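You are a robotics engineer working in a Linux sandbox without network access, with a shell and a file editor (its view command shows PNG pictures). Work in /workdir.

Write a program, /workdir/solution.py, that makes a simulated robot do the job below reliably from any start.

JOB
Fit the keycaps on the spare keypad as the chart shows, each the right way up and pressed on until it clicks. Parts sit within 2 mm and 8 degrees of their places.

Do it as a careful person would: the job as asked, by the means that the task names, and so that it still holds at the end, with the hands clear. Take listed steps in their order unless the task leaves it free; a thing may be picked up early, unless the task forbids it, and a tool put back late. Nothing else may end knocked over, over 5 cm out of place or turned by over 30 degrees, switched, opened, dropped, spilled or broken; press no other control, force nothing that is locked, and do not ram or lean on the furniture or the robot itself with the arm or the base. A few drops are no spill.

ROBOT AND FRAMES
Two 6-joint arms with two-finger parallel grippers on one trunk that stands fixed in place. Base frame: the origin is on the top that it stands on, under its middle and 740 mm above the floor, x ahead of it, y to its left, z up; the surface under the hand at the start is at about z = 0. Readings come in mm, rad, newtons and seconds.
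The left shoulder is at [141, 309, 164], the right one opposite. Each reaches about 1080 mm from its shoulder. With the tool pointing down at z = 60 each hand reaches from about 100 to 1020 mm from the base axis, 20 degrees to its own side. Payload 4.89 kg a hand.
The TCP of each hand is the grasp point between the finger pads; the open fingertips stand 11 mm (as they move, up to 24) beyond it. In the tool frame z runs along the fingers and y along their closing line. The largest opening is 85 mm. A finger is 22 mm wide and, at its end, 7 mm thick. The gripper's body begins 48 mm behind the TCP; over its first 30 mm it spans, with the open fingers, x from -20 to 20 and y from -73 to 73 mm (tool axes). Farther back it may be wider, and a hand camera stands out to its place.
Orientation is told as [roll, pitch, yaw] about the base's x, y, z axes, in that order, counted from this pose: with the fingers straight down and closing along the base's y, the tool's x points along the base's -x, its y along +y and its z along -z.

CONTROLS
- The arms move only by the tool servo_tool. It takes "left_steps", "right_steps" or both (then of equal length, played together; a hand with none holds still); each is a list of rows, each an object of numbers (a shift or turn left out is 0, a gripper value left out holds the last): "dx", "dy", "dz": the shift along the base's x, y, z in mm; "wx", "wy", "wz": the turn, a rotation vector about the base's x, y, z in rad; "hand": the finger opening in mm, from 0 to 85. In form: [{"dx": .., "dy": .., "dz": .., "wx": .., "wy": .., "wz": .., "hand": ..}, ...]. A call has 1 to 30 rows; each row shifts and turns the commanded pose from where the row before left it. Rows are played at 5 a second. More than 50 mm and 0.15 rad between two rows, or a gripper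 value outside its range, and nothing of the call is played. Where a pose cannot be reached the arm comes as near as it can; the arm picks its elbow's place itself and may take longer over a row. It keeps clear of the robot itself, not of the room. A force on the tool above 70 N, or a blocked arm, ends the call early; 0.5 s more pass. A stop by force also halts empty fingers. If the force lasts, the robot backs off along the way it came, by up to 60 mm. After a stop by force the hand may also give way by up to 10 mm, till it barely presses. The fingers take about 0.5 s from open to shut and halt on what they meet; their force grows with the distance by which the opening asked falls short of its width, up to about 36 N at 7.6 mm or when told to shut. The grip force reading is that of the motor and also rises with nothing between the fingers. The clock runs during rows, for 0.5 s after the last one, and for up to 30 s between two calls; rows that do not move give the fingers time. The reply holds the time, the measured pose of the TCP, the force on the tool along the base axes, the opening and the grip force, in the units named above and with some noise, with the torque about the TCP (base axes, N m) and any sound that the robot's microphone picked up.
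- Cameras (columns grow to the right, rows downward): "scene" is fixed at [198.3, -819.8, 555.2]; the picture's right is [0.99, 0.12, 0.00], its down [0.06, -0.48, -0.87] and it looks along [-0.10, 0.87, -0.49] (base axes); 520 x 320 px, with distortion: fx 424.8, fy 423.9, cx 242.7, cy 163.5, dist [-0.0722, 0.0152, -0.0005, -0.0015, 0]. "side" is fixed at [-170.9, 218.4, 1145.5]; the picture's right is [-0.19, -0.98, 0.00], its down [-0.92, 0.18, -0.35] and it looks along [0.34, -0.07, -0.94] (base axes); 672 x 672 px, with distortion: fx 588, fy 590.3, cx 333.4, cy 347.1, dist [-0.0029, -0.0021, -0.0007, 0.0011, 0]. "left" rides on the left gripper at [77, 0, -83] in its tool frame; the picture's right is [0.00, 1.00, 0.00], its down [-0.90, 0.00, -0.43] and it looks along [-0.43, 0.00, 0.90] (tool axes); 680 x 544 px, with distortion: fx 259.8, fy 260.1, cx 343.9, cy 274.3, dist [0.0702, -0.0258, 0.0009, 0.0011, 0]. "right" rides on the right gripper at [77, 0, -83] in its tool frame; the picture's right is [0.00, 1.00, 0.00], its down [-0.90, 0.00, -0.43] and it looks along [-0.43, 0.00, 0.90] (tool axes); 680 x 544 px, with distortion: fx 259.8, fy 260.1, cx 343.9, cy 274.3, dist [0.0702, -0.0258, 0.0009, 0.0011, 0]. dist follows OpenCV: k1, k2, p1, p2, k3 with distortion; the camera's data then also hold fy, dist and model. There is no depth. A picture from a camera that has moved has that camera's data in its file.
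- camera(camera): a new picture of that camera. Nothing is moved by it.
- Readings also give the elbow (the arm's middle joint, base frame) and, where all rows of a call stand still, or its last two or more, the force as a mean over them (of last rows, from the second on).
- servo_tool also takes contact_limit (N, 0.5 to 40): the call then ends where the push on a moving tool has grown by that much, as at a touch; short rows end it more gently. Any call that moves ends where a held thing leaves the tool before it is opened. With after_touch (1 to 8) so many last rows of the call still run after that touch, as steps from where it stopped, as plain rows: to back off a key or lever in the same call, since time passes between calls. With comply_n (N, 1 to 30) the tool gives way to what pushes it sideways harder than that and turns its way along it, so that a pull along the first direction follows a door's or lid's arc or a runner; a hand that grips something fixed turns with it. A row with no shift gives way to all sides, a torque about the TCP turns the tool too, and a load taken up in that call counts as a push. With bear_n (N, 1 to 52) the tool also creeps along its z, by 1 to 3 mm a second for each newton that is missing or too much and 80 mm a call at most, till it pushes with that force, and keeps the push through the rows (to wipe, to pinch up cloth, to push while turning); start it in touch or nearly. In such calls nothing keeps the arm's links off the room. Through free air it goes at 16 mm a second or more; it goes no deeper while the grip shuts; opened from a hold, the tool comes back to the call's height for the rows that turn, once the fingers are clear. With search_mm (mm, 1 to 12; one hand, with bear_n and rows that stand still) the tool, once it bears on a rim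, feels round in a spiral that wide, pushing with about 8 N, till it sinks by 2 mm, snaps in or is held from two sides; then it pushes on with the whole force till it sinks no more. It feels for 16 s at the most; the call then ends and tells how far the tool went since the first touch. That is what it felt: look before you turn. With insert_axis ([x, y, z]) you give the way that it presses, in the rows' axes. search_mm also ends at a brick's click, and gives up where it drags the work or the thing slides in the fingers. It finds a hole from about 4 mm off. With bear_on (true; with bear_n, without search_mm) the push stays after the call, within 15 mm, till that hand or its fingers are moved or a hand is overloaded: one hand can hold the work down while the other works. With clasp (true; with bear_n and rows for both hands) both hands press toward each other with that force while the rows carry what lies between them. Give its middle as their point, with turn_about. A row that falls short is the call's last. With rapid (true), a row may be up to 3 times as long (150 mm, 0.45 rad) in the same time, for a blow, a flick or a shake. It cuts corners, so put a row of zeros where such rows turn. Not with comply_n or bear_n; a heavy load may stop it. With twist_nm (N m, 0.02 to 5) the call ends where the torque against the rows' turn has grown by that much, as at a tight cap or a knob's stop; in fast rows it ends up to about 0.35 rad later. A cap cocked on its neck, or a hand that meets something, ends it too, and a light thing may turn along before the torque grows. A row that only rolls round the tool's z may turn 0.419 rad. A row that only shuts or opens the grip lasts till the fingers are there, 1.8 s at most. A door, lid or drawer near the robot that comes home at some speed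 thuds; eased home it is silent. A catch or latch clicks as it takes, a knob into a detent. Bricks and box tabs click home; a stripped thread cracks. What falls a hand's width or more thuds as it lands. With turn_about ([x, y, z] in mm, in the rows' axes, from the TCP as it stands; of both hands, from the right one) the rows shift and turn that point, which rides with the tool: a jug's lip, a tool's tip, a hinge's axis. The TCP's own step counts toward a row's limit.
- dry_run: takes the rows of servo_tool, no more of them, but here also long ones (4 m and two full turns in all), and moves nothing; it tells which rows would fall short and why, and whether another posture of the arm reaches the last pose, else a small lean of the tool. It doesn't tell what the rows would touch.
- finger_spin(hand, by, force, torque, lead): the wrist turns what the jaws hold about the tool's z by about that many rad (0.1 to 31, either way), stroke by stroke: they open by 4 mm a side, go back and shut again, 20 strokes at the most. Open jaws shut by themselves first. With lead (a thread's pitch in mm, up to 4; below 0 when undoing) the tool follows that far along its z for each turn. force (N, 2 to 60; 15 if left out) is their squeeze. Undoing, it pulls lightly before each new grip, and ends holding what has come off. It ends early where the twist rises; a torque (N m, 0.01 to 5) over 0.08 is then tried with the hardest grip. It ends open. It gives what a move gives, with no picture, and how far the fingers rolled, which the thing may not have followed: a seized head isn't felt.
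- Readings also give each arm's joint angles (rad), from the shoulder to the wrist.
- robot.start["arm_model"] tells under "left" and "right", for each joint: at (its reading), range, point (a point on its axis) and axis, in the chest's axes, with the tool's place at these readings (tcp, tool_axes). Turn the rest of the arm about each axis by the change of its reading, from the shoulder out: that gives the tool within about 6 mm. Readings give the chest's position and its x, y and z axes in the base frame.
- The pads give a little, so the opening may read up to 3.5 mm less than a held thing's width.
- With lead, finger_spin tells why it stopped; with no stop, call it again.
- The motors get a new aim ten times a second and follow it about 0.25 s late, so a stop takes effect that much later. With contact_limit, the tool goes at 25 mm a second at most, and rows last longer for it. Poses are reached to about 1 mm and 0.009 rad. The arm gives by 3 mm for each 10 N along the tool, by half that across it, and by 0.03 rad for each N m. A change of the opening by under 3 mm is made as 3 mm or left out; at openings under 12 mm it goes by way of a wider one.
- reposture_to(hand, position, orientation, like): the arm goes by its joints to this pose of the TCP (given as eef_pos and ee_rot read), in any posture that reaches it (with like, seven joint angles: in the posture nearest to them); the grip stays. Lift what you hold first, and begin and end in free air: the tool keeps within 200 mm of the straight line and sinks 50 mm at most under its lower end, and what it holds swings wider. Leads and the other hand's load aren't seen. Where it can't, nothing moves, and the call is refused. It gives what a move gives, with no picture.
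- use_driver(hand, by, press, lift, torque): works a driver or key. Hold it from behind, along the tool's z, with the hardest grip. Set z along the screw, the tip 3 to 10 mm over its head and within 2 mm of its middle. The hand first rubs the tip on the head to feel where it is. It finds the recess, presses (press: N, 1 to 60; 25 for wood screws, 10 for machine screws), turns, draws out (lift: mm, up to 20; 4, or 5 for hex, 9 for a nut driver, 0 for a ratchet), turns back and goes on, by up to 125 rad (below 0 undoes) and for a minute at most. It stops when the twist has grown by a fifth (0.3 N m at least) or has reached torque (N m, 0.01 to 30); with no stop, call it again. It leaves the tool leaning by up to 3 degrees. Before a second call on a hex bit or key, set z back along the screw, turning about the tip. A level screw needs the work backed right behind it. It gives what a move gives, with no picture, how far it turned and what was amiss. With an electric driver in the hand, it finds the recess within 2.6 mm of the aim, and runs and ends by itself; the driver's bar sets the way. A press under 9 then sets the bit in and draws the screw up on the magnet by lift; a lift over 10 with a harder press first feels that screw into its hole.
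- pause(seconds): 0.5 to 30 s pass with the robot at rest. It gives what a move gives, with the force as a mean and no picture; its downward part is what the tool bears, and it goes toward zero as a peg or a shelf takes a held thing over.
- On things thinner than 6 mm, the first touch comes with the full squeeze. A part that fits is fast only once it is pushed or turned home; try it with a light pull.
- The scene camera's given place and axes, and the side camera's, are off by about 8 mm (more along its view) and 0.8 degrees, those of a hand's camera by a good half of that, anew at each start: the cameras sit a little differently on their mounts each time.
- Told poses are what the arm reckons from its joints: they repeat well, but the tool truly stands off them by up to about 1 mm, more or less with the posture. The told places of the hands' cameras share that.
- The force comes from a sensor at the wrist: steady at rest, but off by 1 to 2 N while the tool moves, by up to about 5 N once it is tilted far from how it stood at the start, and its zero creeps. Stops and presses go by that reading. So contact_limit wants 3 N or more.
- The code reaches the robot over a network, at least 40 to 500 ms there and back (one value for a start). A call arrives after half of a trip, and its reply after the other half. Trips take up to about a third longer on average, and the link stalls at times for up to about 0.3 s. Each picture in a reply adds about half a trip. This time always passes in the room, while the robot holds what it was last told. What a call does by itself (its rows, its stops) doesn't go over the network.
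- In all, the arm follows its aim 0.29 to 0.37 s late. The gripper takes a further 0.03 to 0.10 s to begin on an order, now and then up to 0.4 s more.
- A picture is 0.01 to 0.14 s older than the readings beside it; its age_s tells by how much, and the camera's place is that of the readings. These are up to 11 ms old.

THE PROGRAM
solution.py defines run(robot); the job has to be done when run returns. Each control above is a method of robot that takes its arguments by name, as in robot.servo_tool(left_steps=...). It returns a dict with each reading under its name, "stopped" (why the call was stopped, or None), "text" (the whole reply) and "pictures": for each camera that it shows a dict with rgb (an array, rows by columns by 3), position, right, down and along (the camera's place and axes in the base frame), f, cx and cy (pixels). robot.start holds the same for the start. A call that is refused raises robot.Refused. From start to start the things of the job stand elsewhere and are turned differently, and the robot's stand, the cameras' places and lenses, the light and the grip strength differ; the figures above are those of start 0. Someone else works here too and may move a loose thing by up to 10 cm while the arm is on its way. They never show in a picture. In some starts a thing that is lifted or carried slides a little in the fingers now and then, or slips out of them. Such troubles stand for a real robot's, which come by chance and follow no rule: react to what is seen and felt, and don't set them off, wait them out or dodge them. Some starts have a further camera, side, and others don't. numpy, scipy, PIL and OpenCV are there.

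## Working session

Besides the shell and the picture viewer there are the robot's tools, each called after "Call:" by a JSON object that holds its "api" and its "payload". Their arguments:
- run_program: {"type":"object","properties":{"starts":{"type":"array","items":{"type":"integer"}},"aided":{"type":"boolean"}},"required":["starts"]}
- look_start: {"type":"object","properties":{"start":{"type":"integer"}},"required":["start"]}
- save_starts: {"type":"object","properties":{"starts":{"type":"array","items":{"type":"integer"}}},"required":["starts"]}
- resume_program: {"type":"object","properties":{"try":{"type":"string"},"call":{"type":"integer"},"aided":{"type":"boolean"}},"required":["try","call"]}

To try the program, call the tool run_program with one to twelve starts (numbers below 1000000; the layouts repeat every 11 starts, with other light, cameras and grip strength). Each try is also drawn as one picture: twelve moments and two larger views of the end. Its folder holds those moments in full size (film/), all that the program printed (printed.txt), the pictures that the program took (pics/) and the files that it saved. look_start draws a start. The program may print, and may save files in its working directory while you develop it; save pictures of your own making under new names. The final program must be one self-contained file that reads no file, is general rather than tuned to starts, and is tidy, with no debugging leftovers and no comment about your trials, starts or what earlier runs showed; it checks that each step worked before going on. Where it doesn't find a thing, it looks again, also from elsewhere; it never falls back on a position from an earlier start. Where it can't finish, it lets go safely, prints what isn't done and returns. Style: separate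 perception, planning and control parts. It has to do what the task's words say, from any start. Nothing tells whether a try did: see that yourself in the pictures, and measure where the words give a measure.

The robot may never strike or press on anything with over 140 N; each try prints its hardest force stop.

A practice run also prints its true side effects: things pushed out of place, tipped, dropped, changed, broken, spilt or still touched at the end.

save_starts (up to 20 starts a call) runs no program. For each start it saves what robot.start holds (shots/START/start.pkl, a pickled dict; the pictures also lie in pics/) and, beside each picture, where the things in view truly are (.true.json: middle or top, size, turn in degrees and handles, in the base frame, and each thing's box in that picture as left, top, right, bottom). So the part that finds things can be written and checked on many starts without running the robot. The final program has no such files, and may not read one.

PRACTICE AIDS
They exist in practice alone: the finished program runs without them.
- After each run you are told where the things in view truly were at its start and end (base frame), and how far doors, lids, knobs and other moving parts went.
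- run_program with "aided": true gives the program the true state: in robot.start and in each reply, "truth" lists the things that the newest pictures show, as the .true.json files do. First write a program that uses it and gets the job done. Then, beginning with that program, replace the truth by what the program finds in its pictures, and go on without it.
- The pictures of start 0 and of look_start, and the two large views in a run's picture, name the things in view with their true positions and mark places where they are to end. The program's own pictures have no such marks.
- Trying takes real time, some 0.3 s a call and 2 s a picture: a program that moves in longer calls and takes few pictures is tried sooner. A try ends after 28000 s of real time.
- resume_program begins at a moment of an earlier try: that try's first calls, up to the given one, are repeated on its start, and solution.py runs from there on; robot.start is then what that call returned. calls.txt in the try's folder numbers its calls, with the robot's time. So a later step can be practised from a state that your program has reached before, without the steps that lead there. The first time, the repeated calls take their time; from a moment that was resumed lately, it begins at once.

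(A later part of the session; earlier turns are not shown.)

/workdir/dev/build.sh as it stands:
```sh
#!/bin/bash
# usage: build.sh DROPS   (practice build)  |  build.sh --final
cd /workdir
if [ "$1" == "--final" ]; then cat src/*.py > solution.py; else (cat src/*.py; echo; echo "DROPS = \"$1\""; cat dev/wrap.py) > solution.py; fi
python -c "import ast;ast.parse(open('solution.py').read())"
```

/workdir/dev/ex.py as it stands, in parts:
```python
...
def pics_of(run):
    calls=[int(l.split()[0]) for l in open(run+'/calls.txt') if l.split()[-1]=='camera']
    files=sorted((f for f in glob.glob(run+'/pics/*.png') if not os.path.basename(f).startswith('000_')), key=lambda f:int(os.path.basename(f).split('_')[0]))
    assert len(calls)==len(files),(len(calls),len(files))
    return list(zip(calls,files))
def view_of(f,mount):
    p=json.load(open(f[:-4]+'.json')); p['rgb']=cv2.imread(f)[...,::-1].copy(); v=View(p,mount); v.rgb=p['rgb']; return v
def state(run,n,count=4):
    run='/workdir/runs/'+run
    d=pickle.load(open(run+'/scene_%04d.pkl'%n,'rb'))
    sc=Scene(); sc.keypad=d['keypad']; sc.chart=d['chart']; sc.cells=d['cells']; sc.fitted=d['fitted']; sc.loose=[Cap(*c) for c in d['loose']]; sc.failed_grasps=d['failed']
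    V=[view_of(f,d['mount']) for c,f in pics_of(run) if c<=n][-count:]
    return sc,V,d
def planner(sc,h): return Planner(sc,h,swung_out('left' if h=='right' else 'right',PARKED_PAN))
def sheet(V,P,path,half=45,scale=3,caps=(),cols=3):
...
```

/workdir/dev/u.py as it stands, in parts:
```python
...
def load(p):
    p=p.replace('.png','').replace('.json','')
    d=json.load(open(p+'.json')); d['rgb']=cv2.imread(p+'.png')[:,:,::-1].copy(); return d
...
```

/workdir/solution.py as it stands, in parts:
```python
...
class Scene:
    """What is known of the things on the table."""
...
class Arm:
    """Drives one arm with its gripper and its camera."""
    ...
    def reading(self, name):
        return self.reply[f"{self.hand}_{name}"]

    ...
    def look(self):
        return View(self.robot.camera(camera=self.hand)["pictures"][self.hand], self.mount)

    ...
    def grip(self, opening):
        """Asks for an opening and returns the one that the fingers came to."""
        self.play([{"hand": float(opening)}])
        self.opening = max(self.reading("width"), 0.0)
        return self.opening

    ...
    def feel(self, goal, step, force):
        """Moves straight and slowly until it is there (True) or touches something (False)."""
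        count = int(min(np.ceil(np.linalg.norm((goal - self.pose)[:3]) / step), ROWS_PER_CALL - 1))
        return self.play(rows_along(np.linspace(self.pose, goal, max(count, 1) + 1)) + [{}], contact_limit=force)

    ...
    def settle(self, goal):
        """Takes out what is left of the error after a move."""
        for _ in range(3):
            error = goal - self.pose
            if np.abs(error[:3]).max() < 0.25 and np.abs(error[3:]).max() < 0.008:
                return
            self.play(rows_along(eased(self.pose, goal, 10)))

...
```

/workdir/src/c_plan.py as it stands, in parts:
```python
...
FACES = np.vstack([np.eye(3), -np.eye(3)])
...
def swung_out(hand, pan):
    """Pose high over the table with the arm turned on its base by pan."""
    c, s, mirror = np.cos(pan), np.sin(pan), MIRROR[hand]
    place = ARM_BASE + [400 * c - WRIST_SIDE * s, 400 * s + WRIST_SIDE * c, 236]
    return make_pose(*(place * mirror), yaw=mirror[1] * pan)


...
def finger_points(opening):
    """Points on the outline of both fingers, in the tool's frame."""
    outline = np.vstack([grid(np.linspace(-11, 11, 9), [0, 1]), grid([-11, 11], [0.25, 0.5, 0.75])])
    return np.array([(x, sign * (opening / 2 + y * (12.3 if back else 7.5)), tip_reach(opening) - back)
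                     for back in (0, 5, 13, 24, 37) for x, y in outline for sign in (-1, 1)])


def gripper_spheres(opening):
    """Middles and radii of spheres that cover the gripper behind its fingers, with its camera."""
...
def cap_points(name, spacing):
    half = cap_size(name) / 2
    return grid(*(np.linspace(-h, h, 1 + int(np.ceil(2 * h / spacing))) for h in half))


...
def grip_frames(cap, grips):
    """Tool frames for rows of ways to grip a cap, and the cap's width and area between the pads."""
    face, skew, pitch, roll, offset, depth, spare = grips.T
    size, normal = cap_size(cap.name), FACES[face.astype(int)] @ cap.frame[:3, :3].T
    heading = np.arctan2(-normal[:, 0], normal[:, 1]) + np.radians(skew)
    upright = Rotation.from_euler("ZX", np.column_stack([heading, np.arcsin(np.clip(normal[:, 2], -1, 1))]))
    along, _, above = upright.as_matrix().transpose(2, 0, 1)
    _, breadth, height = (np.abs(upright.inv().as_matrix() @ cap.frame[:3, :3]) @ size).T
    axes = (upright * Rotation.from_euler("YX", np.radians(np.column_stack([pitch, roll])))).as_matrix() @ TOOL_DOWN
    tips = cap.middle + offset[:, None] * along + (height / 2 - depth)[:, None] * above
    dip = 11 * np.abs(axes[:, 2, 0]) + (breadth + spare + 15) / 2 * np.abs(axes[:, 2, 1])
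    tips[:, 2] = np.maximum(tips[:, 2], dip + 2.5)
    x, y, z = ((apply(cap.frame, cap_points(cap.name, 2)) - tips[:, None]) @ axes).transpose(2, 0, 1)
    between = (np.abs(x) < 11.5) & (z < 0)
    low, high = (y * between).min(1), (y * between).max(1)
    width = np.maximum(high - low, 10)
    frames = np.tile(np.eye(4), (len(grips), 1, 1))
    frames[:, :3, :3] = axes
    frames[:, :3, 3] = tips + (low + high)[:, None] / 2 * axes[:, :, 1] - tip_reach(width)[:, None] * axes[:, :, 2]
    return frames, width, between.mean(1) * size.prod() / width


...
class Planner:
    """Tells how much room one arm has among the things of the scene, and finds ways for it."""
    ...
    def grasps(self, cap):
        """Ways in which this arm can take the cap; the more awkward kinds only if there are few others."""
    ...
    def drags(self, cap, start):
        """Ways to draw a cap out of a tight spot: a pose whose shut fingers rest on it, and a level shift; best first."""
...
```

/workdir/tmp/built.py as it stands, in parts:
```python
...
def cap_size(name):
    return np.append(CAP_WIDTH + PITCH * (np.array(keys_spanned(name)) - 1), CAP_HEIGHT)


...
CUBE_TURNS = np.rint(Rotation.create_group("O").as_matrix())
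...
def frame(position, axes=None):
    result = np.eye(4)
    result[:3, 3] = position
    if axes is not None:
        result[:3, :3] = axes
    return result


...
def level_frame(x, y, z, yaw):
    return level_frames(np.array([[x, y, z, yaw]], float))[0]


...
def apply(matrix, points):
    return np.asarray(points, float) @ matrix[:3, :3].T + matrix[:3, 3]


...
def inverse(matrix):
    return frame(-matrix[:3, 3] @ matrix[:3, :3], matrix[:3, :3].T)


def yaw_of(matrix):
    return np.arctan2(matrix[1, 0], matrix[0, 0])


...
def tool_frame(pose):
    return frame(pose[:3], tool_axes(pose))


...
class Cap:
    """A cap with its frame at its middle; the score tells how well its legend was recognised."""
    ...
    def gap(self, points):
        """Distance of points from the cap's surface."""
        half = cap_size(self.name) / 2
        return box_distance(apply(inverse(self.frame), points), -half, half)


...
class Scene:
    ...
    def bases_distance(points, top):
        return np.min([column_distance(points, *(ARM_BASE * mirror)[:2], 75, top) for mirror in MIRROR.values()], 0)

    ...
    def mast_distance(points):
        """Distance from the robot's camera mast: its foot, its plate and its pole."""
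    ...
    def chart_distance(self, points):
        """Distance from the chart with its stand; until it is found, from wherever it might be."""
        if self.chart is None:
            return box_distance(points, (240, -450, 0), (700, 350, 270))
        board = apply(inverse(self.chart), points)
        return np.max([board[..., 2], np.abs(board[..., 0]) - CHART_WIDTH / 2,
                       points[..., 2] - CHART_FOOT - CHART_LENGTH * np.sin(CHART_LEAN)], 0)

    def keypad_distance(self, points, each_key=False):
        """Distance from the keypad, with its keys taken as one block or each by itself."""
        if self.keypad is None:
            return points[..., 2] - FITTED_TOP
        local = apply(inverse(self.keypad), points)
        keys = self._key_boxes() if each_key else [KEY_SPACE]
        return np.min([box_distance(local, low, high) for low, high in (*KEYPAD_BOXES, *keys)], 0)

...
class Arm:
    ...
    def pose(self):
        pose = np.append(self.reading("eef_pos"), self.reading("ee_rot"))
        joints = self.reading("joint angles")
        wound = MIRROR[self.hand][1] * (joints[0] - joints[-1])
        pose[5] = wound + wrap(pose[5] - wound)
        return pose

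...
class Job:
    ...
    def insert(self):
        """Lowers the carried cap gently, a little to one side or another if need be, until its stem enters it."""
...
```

View /workdir/runs/026_start101/film.png

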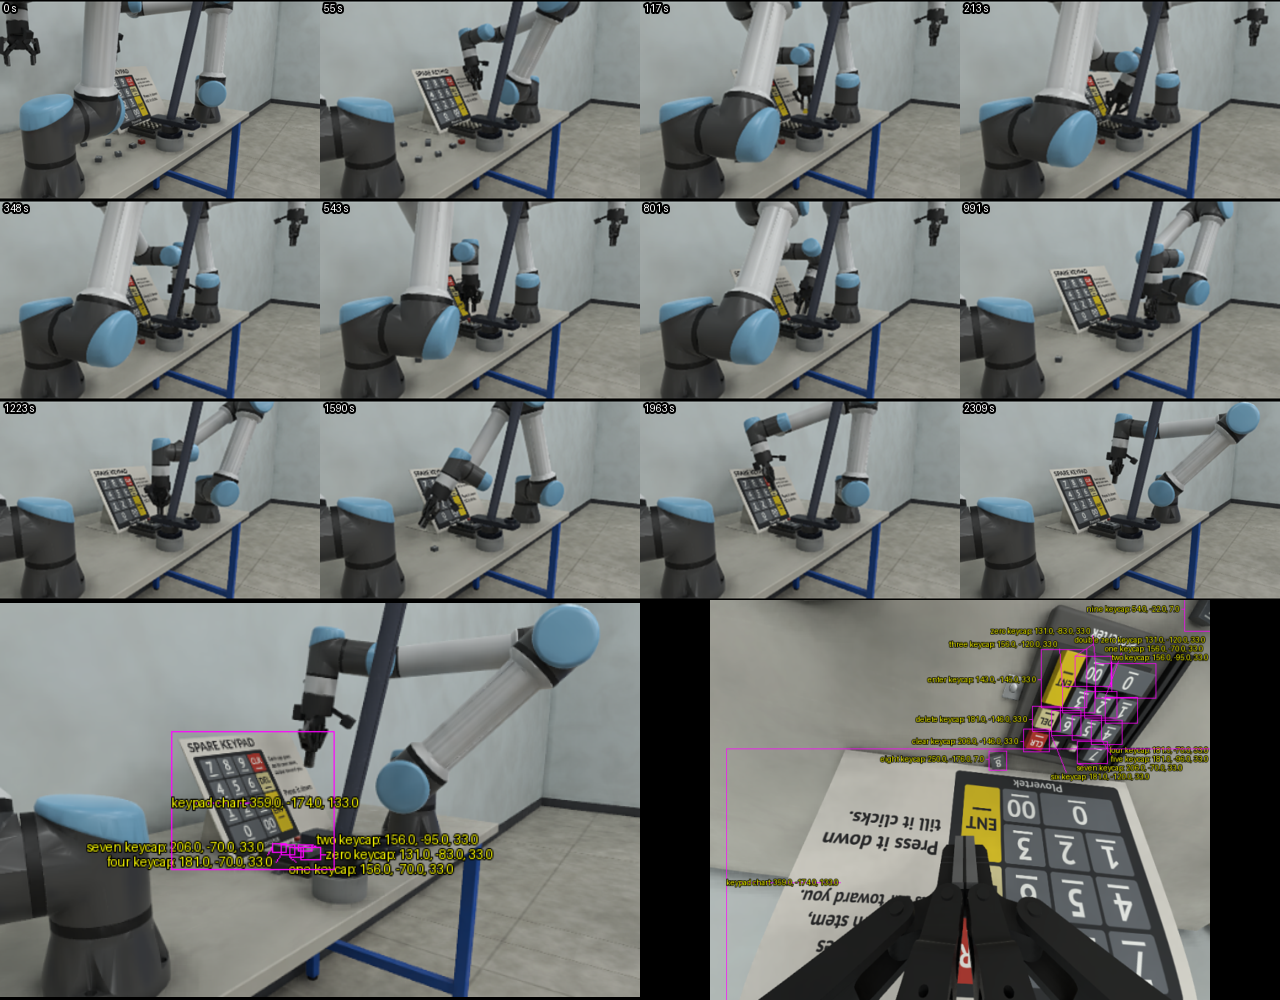

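```bash
cd /workdir/dev && cat > ../tmp/w1.py <<'EOF'
import sys; sys.path.insert(0,'/workdir/dev')
from ex import *
np.set_printoptions(precision=1,suppress=True,linewidth=200)
sc,V,d=state('026_start101',468,4)
cap=[c for c in sc.loose if c.name=='8'][0]
print(cap.middle, np.degrees(yaw_of(cap.frame)), 'keypad',sc.keypad[:3,3],np.degrees(yaw_of(sc.keypad)))
out=apply(cap.frame,cap_points('8',5))
print('gap keypad',sc.keypad_distance(out).min(),'chart',sc.chart_distance(out).min())
sc2,V2,d2=state('026_start101',508,6)
g=d2['failed'][0]; print(g[:3],np.degrees(g[3:]))
T=tool_frame(g)
for op in (32,28,25,20):
    f=apply(T,finger_points(op)); m,r=gripper_spheres(op); m=apply(T,m)
    print(op,'table',f[:,2].min(),'keypad',sc.keypad_distance(f).min(),'chart',sc.chart_distance(f).min(),'cap',cap.gap(f).min(),'| grip keypad',(sc.keypad_distance(m)-r).min(),'chart',(sc.chart_distance(m)-r).min())
P=pics_of('/workdir/runs/026_start101')
W=[view_of(f,d['mount']) for c,f in P if 450<c<=492]
print([c for c,f in P if 450<c<=492])
sheet(W,cap.middle,'/workdir/tmp/s.png',half=60,scale=3,caps=[cap],cols=4)
EOF
cat sol.py | head -20; python ../tmp/w1.py
```

```text
import glob,os,sys
sys.path.insert(0,'/workdir/dev')
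from u import load,save,json,pickle
_src=''.join(open(f).read() for f in sorted(glob.glob('/workdir/src/*.py')))
open('/workdir/tmp/built.py','w').write(_src)
sys.path.insert(0,'/workdir/tmp')
from built import *
import built, time
[ 240.8 -185.     7. ] -45.7559750764956 keypad [ 168.5 -107.5    0. ] -89.94957095165456
gap keypad 2.957200454110565 chart -2.772132031074392
[ 231.9 -190.9   31.7] [ -22.8    1.  -231.8]
32 table 1.4175947523922403 keypad 7.636643370491896 chart 0.10708703237617101 cap 3.688716502289869 | grip keypad 21.66332491226865 chart 22.131610035214834
28 table 1.889418615871591 keypad 6.297997736977834 chart 0.8228104169480162 cap 2.012773156530972 | grip keypad 21.164356781770753 chart 23.095492384713538
25 table 2.2867908990968573 keypad 5.279151614685645 chart 1.3953233072068087 cap 1.0389737884960684 | grip keypad 20.82574584113292 chart 23.818404146837565
20 table 3.030814407853512 keypad 3.5531520989660805 chart 2.4166231259007134 cap -0.2754963074468897 | grip keypad 20.332239287677186 chart 25.023257083710917
[455, 460, 465, 468, 473, 489, 492]
```

View /workdir/tmp/s.png

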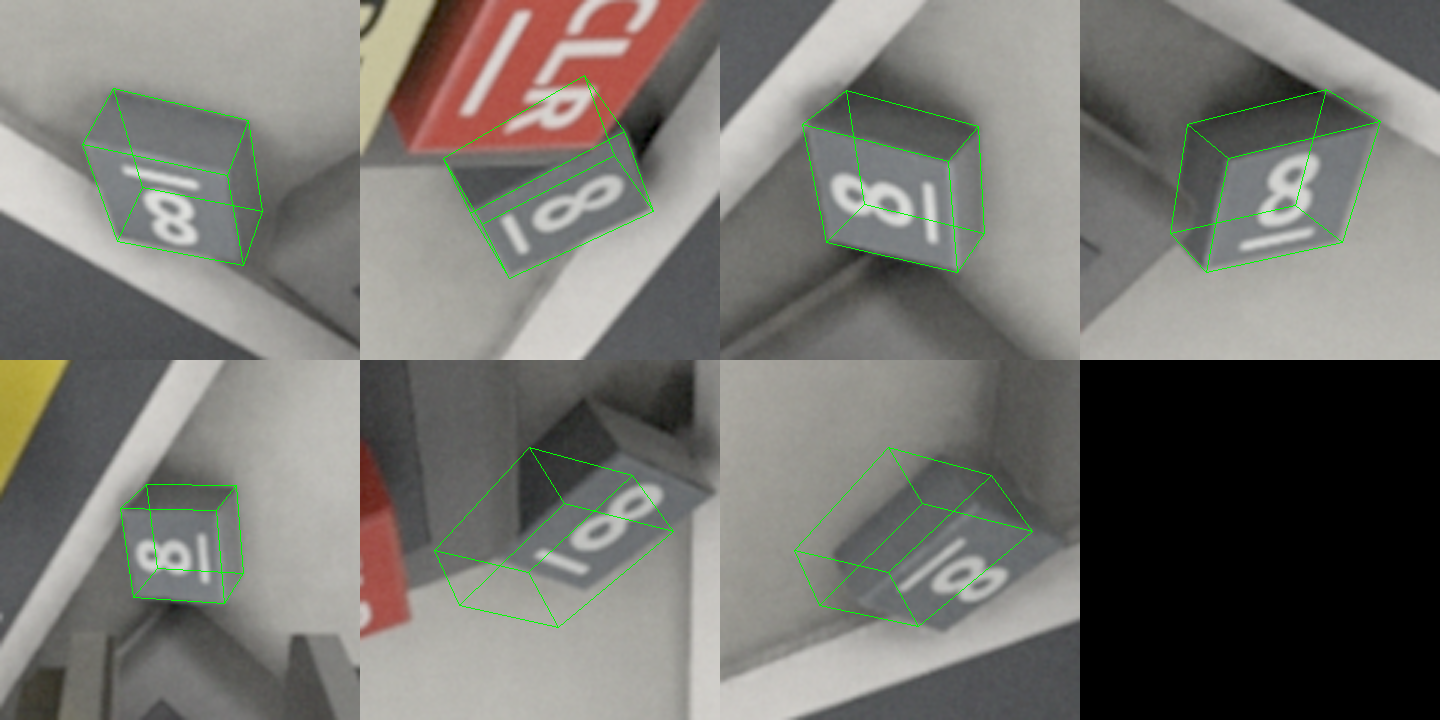

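```bash
cd /workdir && cat src/*.py > solution.py && cat >> solution.py <<'EOF'

def run(robot):
    np.set_printoptions(precision=2, suppress=True, linewidth=200)
    scene = Scene()
    arm = Arm(robot, "left", scene)
    goal = np.array([231.9, -190.9, 31.7, *np.radians([-22.8, 1.0, -231.8])])
    _play = Arm.play
    def play(self, rows, **o):
        r = _play(self, rows, **o)
        print(len(rows), o, "err", (goal - self.pose)[:3], np.degrees((goal - self.pose)[3:]), "F", self.reading("contact_force"), "w", self.reading("width"), self.reply["stopped"], self.reply.get("heard"))
        return r
    Arm.play = play
    print(arm.pose, arm.reading("width"))
    print(arm.feel(goal, 4, 6))
    arm.look()
    arm.settle(goal)
    arm.look()
    arm.grip(0)
    arm.look()
    print(arm.reply["text"][:900])
EOF
```

```text
(no output)
```

Call:
{"api": "resume_program", "payload": {"try": "026_start101", "call": 476}}

```text
start 101: the program ran to its end; ended at 749 s after 8 calls; force stops 0; side effects: keycap eight is still touched; picture: runs/027_start101/film.png
truly, at the start (base frame, mm): seven keycap middle [6.0, -298.0, 7.0], turned -78.0 degrees; eight keycap middle [99.0, 90.0, 7.0], turned 177.0 degrees; nine keycap middle [85.0, -194.0, 7.0], turned -67.0 degrees; four keycap middle [250.0, 192.0, 7.0], turned -104.0 degrees; five keycap middle [165.0, -331.0, 7.0], turned -130.0 degrees; six keycap middle [70.0, -110.0, 7.0], turned 143.0 degrees; one keycap middle [88.0, 173.0, 7.0], turned 60.0 degrees; two keycap middle [175.0, -428.0, 7.0], turned 61.0 degrees; three keycap middle [107.0, 240.0, 7.0], turned -52.0 degrees; clear keycap middle [101.0, 39.0, 7.0], turned -12.0 degrees; delete keycap middle [115.0, -269.0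, 7.0], turned -26.0 degrees; double zero keycap middle [-5.0, -148.0, 7.0], turned -79.0 degrees; zero keycap middle [192.0, 124.0, 7.0], turned 137.0 degrees; enter keycap middle [197.0, -258.0, 7.0], turned 28.0 degrees; keypad chart middle [350.0, -175.0, 133.0], turned -84.0 degrees
truly, at the end (base frame, mm): seven keycap middle [206.0, -70.0, 33.0], turned -89.0 degrees; eight keycap middle [245.0, -180.0, 7.0], turned -52.0 degrees; nine keycap middle [54.0, -22.0, 7.0], turned 86.0 degrees; four keycap middle [181.0, -70.0, 33.0], turned -90.0 degrees; five keycap middle [165.0, -331.0, 7.0], turned -130.0 degrees; six keycap middle [181.0, -120.0, 33.0], turned -90.0 degrees; one keycap middle [156.0, -71.0, 33.0], turned -90.0 degrees; two keycap middle [175.0, -428.0, 7.0], turned 61.0 degrees; three keycap middle [107.0, 240.0, 7.0], turned -52.0 degrees; clear keycap middle [206.0, -145.0, 33.0], turned -90.0 degrees; delete keycap middle [181.0, -146.0, 33.0], turned -90.0 degrees; double zero keycap middle [-5.0, -148.0, 7.0], turned -79.0 degrees; zero keycap middle [131.0, -83.0, 33.0], turned -90.0 degrees; enter keycap middle [143.0, -145.0, 33.0], turned -90.0 degrees; keypad chart middle [355.0, -174.0, 133.0], turned -85.0 degrees
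[ 219.5  -199.3    69.     -0.4     0.02   -4.05] 26.8
12 {'contact_limit': 6} err [ 0.8 -0.5  0.2] [ 0.18 -0.09  0.09] F [0.7, 0.5, 1.0] w 26.8 None None
True
3 {} err [ 0.4  0.3 -0.2] [ 0.18 -0.03  0.09] F [0.9, 0.7, 0.4] w 26.8 None None
3 {} err [-0.6 -0.4  0.3] [-0.28  0.37  0.09] F [0.3, 0.2, 0.7] w 26.8 None None
3 {} err [0.5 0.3 0.3] [ 0.18 -0.2   0.03] F [0.4, 1.0, 0.5] w 26.8 None None
1 {} err [ 1.4  1.5 -3.5] [ 0.18 -0.2   0.03] F [-1.7, -0.9, 9.4] w 0.0 None None
clock: 749.0
left_eef_pos: [230.5, -192.4, 35.2]
left_ee_rot: [-0.401, 0.021, 2.237]
left_contact_force: [-1.7, -0.9, 9.4]
left_mean force: [-1.27, -0.41, 7.13]
left_torque: [-0.02, 0.1, -0.02]
left_width: 0.0
left_grip_force: 18.7
left_joint angles: [1.232, 0.628, 0.0, 1.597, 2.108, 1.957, -2.786]
left_elbow: [137.0, 182.0, 508.0]
right_eef_pos: [-271.7, -680.3, 400.0]
right_ee_rot: [-0.002, 0.0, -2.803]
right_contact_force: [0.4, 0.5, -0.9]
right_mean force: [0.52, 0.53, -0.58]
right_torque: [-0.05, 0.07, -0.01]
right_width: 32.5
right_grip_force: 0.1
right_joint angles: [-2.798, -0.206, 0.0, 1.618, 1.41, 1.573, 0.005]
right_elbow: [143.9, -397.0, 580.1]
left joints allow a turn about the tool's z of: [0.175, -5.76]
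chest position: [-0.1, 0.0, 164.0]
chest axes: [[1.0, 0.0, 0.0001], [0.0, 1.0, -0.0001], [-0.0001, 0.0001, 1.0]]
```

```bash
cd /workdir && cp -r src bak/src026 && python - <<'EOF'
p='src/c_plan.py'; s=open(p).read()
old='''    """Tool frames for rows of ways to grip a cap, and the cap's width and area between the pads."""
    face, skew, pitch, roll, offset, depth, spare = grips.T
    size, normal = cap_size(cap.name), FACES[face.astype(int)] @ cap.frame[:3, :3].T
'''
new='''    """Tool frames for rows of ways to grip a cap, its width between the pads, and its area under the pad that has less."""
    face, skew, pitch, roll, offset, depth, spare = grips.T
    size, points, faces = cap_size(cap.name), cap_points(cap.name, 2), FACES[face.astype(int)]
    normal, thickness = faces @ cap.frame[:3, :3].T, np.abs(faces) @ size
'''
assert old in s; s=s.replace(old,new)
old='''    x, y, z = ((apply(cap.frame, cap_points(cap.name, 2)) - tips[:, None]) @ axes).transpose(2, 0, 1)
'''
new='''    x, y, z = ((apply(cap.frame, points) - tips[:, None]) @ axes).transpose(2, 0, 1)
'''
assert old in s; s=s.replace(old,new)
old='''    return frames, width, between.mean(1) * size.prod() / width
'''
new='''    sides = [sign * faces @ points.T > thickness[:, None] / 2 - 0.1 for sign in (-1, 1)]
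    covered = np.min([(between & side).sum(1) / side.sum(1) for side in sides], 0)
    return frames, width, covered * size.prod() / thickness
'''
assert old in s; s=s.replace(old,new)
open(p,'w').write(s)
EOF
cat tmp/mc3.py; cat tmp/mc4.py
```

```text
import sys; sys.path.insert(0,'/workdir/dev')
from ex import *
part=int(sys.argv[1]); rng=np.random.default_rng(part)
def tell(sc,c):
    res=[]
    for h in('left','right'):
        P=planner(sc,h); G=P.grasps(c); D=P.drags(c,swung_out(h,0)) if not G else []
        res.append((len(G),len(D)))
        if G: break
    return res
if part==0:
    sc,V,d=state('016_start57',338,1); print('slot',tell(sc,[c for c in sc.loose if c.name=='9'][0]))
    sc,V,d=state('022_start62',755,1); print('base',tell(sc,[c for c in sc.loose if c.name=='6'][0]))
pk=[sorted(glob.glob(r+'/scene_*.pkl'))[0] for r in sorted(glob.glob('/workdir/runs/0[12][236]_*')) if glob.glob(r+'/scene_*.pkl')]
out=[];t0=time.time()
while time.time()-t0<300:
    d=pickle.load(open(rng.choice(pk),'rb'))
    sc=Scene(); sc.keypad=d['keypad']; sc.chart=d['chart']; sc.cells=d['cells']
    name=rng.choice(['5','5','5','8','8','0','ENT']); size=cap_size(name)
    kind=rng.choice(["mast","mast","keypad","chart"])
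    turn=level_frame(0,0,0,rng.uniform(-np.pi,np.pi))[:3,:3]@CUBE_TURNS[rng.integers(24)]
    z=np.abs(turn[2])@size/2
    if z>11: continue
    ps=np.c_[rng.uniform(-45,400,3000),rng.uniform(-400,400,3000),np.full(3000,z)]
    o=ps[:,None]+cap_points(name,7)@turn.T
    g=dict(base=sc.bases_distance(o,100),mast=sc.mast_distance(o),chart=sc.chart_distance(o),keypad=sc.keypad_distance(o))
    g={k:v.min(1) for k,v in g.items()}
    ok=(np.min(list(g.values()),0)>0)&(g[kind]<15)&(apply(inverse(sc.chart),ps)[:,2]>0)
    if not ok.any(): continue
    i=np.flatnonzero(ok)[0]
    cap=Cap(name,frame(ps[i],turn)); sc.loose=[cap]
    out.append((str(kind),str(name),ps[i].round(),{k:round(float(v[i])) for k,v in g.items() if v[i]<30},tell(sc,cap)))
pickle.dump(out,open('/workdir/tmp/mc%d.pkl'%part,'wb'))
import pickle,numpy as np,collections
R=sum((pickle.load(open('/workdir/tmp/mc%d.pkl'%i,'rb')) for i in (0,1)),[])
n=collections.Counter(r[0] for r in R); bad=[r for r in R if not any(g for g,a in r[-1])]; worse=[r for r in bad if not any(a for g,a in r[-1])]
print(n,'\nno grasp',collections.Counter(r[0] for r in bad),'\nno drag',collections.Counter(r[0] for r in worse))
for k in n:
    for r in [r for r in worse if r[0]==k][:8]: print(*r)
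```

```bash
cd /workdir && cat bak/src026/*.py > tmp/old_built.py && cat > tmp/cmp.py <<'EOF'
import sys; sys.path.insert(0,'/workdir/dev')
from ex import *
import old_built as O
np.set_printoptions(precision=1,suppress=True,linewidth=200)
rng=np.random.default_rng(int(sys.argv[1]))
def both(d,name,fr,others=()):
    out=[]
    for M in (O,built):
        sc=M.Scene(); sc.keypad=d['keypad']; sc.chart=d['chart']; sc.cells=d['cells']; cap=M.Cap(name,fr); sc.loose=[cap]+[M.Cap(*c) for c in others]
        best=(np.inf,None)
        for h in ('left','right'):
            P=M.Planner(sc,h,M.swung_out('left' if h=='right' else 'right',M.PARKED_PAN)); G=P.grasps(cap)
            if G:
                g=min(G,key=lambda g:g.awkwardness)
                if g.awkwardness<best[0]: best=(round(g.awkwardness),np.degrees(g.pose[3:]).round(),round(g.width,1))
            if best[0]<60: break
        out.append(best)
    return out
if sys.argv[1]=='0':
    d=pickle.load(open('/workdir/runs/026_start101/scene_0468.pkl','rb'))
    c=[c for c in d['loose'] if c[0]=='8'][0]; print('slot',both(d,'8',c[1]))
    sc,V,_=state('026_start101',468,1); cap=[c for c in sc.loose if c.name=='8'][0]
    print('drags',[len(planner(sc,h).drags(cap,swung_out(h,0))) for h in('left','right')])
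pk=[sorted(glob.glob(r+'/scene_*.pkl'))[0] for r in sorted(glob.glob('/workdir/runs/0[12][236]_*')) if glob.glob(r+'/scene_*.pkl')]
t0=time.time(); n=0
while time.time()-t0<200:
    d=pickle.load(open(rng.choice(pk),'rb'))
    sc=Scene(); sc.keypad=d['keypad']; sc.chart=d['chart']; sc.cells=d['cells']
    name=str(rng.choice(['5','5','5','8','8','0','ENT'])); size=cap_size(name)
    kind=rng.choice(["mast","keypad","chart","base","free"])
    turn=level_frame(0,0,0,rng.uniform(-np.pi,np.pi))[:3,:3]@(CUBE_TURNS[rng.integers(24)] if rng.random()<.6 else np.eye(3))
    z=np.abs(turn[2])@size/2
    if z>11: continue
    ps=np.c_[rng.uniform(-45,400,3000),rng.uniform(-400,400,3000),np.full(3000,z)]
    o=ps[:,None]+cap_points(name,7)@turn.T
    g=dict(base=sc.bases_distance(o,100),mast=sc.mast_distance(o),chart=sc.chart_distance(o),keypad=sc.keypad_distance(o))
    g={k:v.min(1) for k,v in g.items()}; g['free']=np.zeros(3000)+1
    ok=(np.min(list(g.values()),0)>0)&(g[kind]<15)&(apply(inverse(sc.chart),ps)[:,2]>0)
    if not ok.any(): continue
    i=np.flatnonzero(ok)[0]; n+=1
    a,b=both(d,name,frame(ps[i],turn))
    if not (a[0]==b[0] or abs(a[0]-b[0])<15) : print(kind,name,ps[i].round(),'up',turn[2,2].round(),a,b)
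print(n)
EOF
(OMP_NUM_THREADS=1 timeout 400 python tmp/cmp.py 0 > tmp/c0.txt 2>&1 &) ; sleep 3; OMP_NUM_THREADS=1 timeout 400 python tmp/cmp.py 1 > tmp/c1.txt 2>&1; sleep 15; cat tmp/c0.txt tmp/c1.txt | cut -c1-200
```

```text
slot [(146, array([ -22.,   -1., -233.]), np.float64(20.7)), (inf, None)]
drags [455, 206]
keypad 0 [204.  -2.   7.] up 1.0 (144, array([ 24.,  -0., 197.]), np.float64(16.8)) (inf, None)
keypad ENT [55. 37. 10.] up 0.0 (329, array([  28.,   -5., -127.]), np.float64(26.6)) (352, array([   7.,  -40., -154.]), np.float64(46.6))
chart 5 [327. -93.  10.] up 0.0 (179, array([-12.,  45., 172.]), np.float64(21.0)) (197, array([ 0.,  0., -8.]), np.float64(20.0))
base 8 [ 133. -367.    7.] up 1.0 (156, array([   3.,  -42., -176.]), np.float64(20.4)) (181, array([  -1.,  -43., -150.]), np.float64(27.0))
chart 5 [226. 103.  10.] up 0.0 (184, array([-12., -45., -14.]), np.float64(21.0)) (240, array([ 0., 30., 76.]), np.float64(14.0))
base 0 [ 87. 324.   7.] up 1.0 (143, array([-12., -30., 125.]), np.float64(44.0)) (178, array([  4., -34.,  99.]), np.float64(49.6))
base 8 [ 126. -363.   10.] up 0.0 (324, array([ -6.,  44., -11.]), np.float64(14.8)) (355, array([  -6.,  -42., -169.]), np.float64(16.9))
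112
base 8 [128. 345.  10.] up 0.0 (180, array([-12., -45., 196.]), np.float64(21.0)) (226, array([  0., -30., 106.]), np.float64(14.0))
mast 0 [ 52. -36.  10.] up 0.0 (202, array([ -21.,  -42., -224.]), np.float64(31.4)) (294, array([ -11.,  -40., -214.]), np.float64(48.1))
keypad 5 [ 71. -46.   7.] up 1.0 (197, array([12., 33., -0.]), np.float64(26.5)) (212, array([12., 33., -0.]), np.float64(26.5))
mast 5 [-39. -48.  10.] up 0.0 (189, array([-12., -45.,  76.]), np.float64(21.0)) (256, array([  0., -15.,  76.]), np.float64(20.0))
chart 5 [216. -12.   7.] up 1.0 (122, array([-13.,   3.,  87.]), np.float64(21.3)) (inf, None)
mast 0 [21. 74.  7.] up 1.0 (111, array([-12., -15., -92.]), np.float64(42.0)) (93, array([ 5., 17., 90.]), np.float64(45.7))
130
```

```bash
cd /workdir && dev/build.sh "" && tail -3 solution.py | cut -c1-100
```

```text
        trace("!! RUN", _tb.format_exc()); raise
Job.run = _jrun2
_wrap(Job, "drag", lambda s, r, c: trace("DRAG", _cap(c), "rpy", np.degrees(s.arm.pose[3:]), s.last_
```

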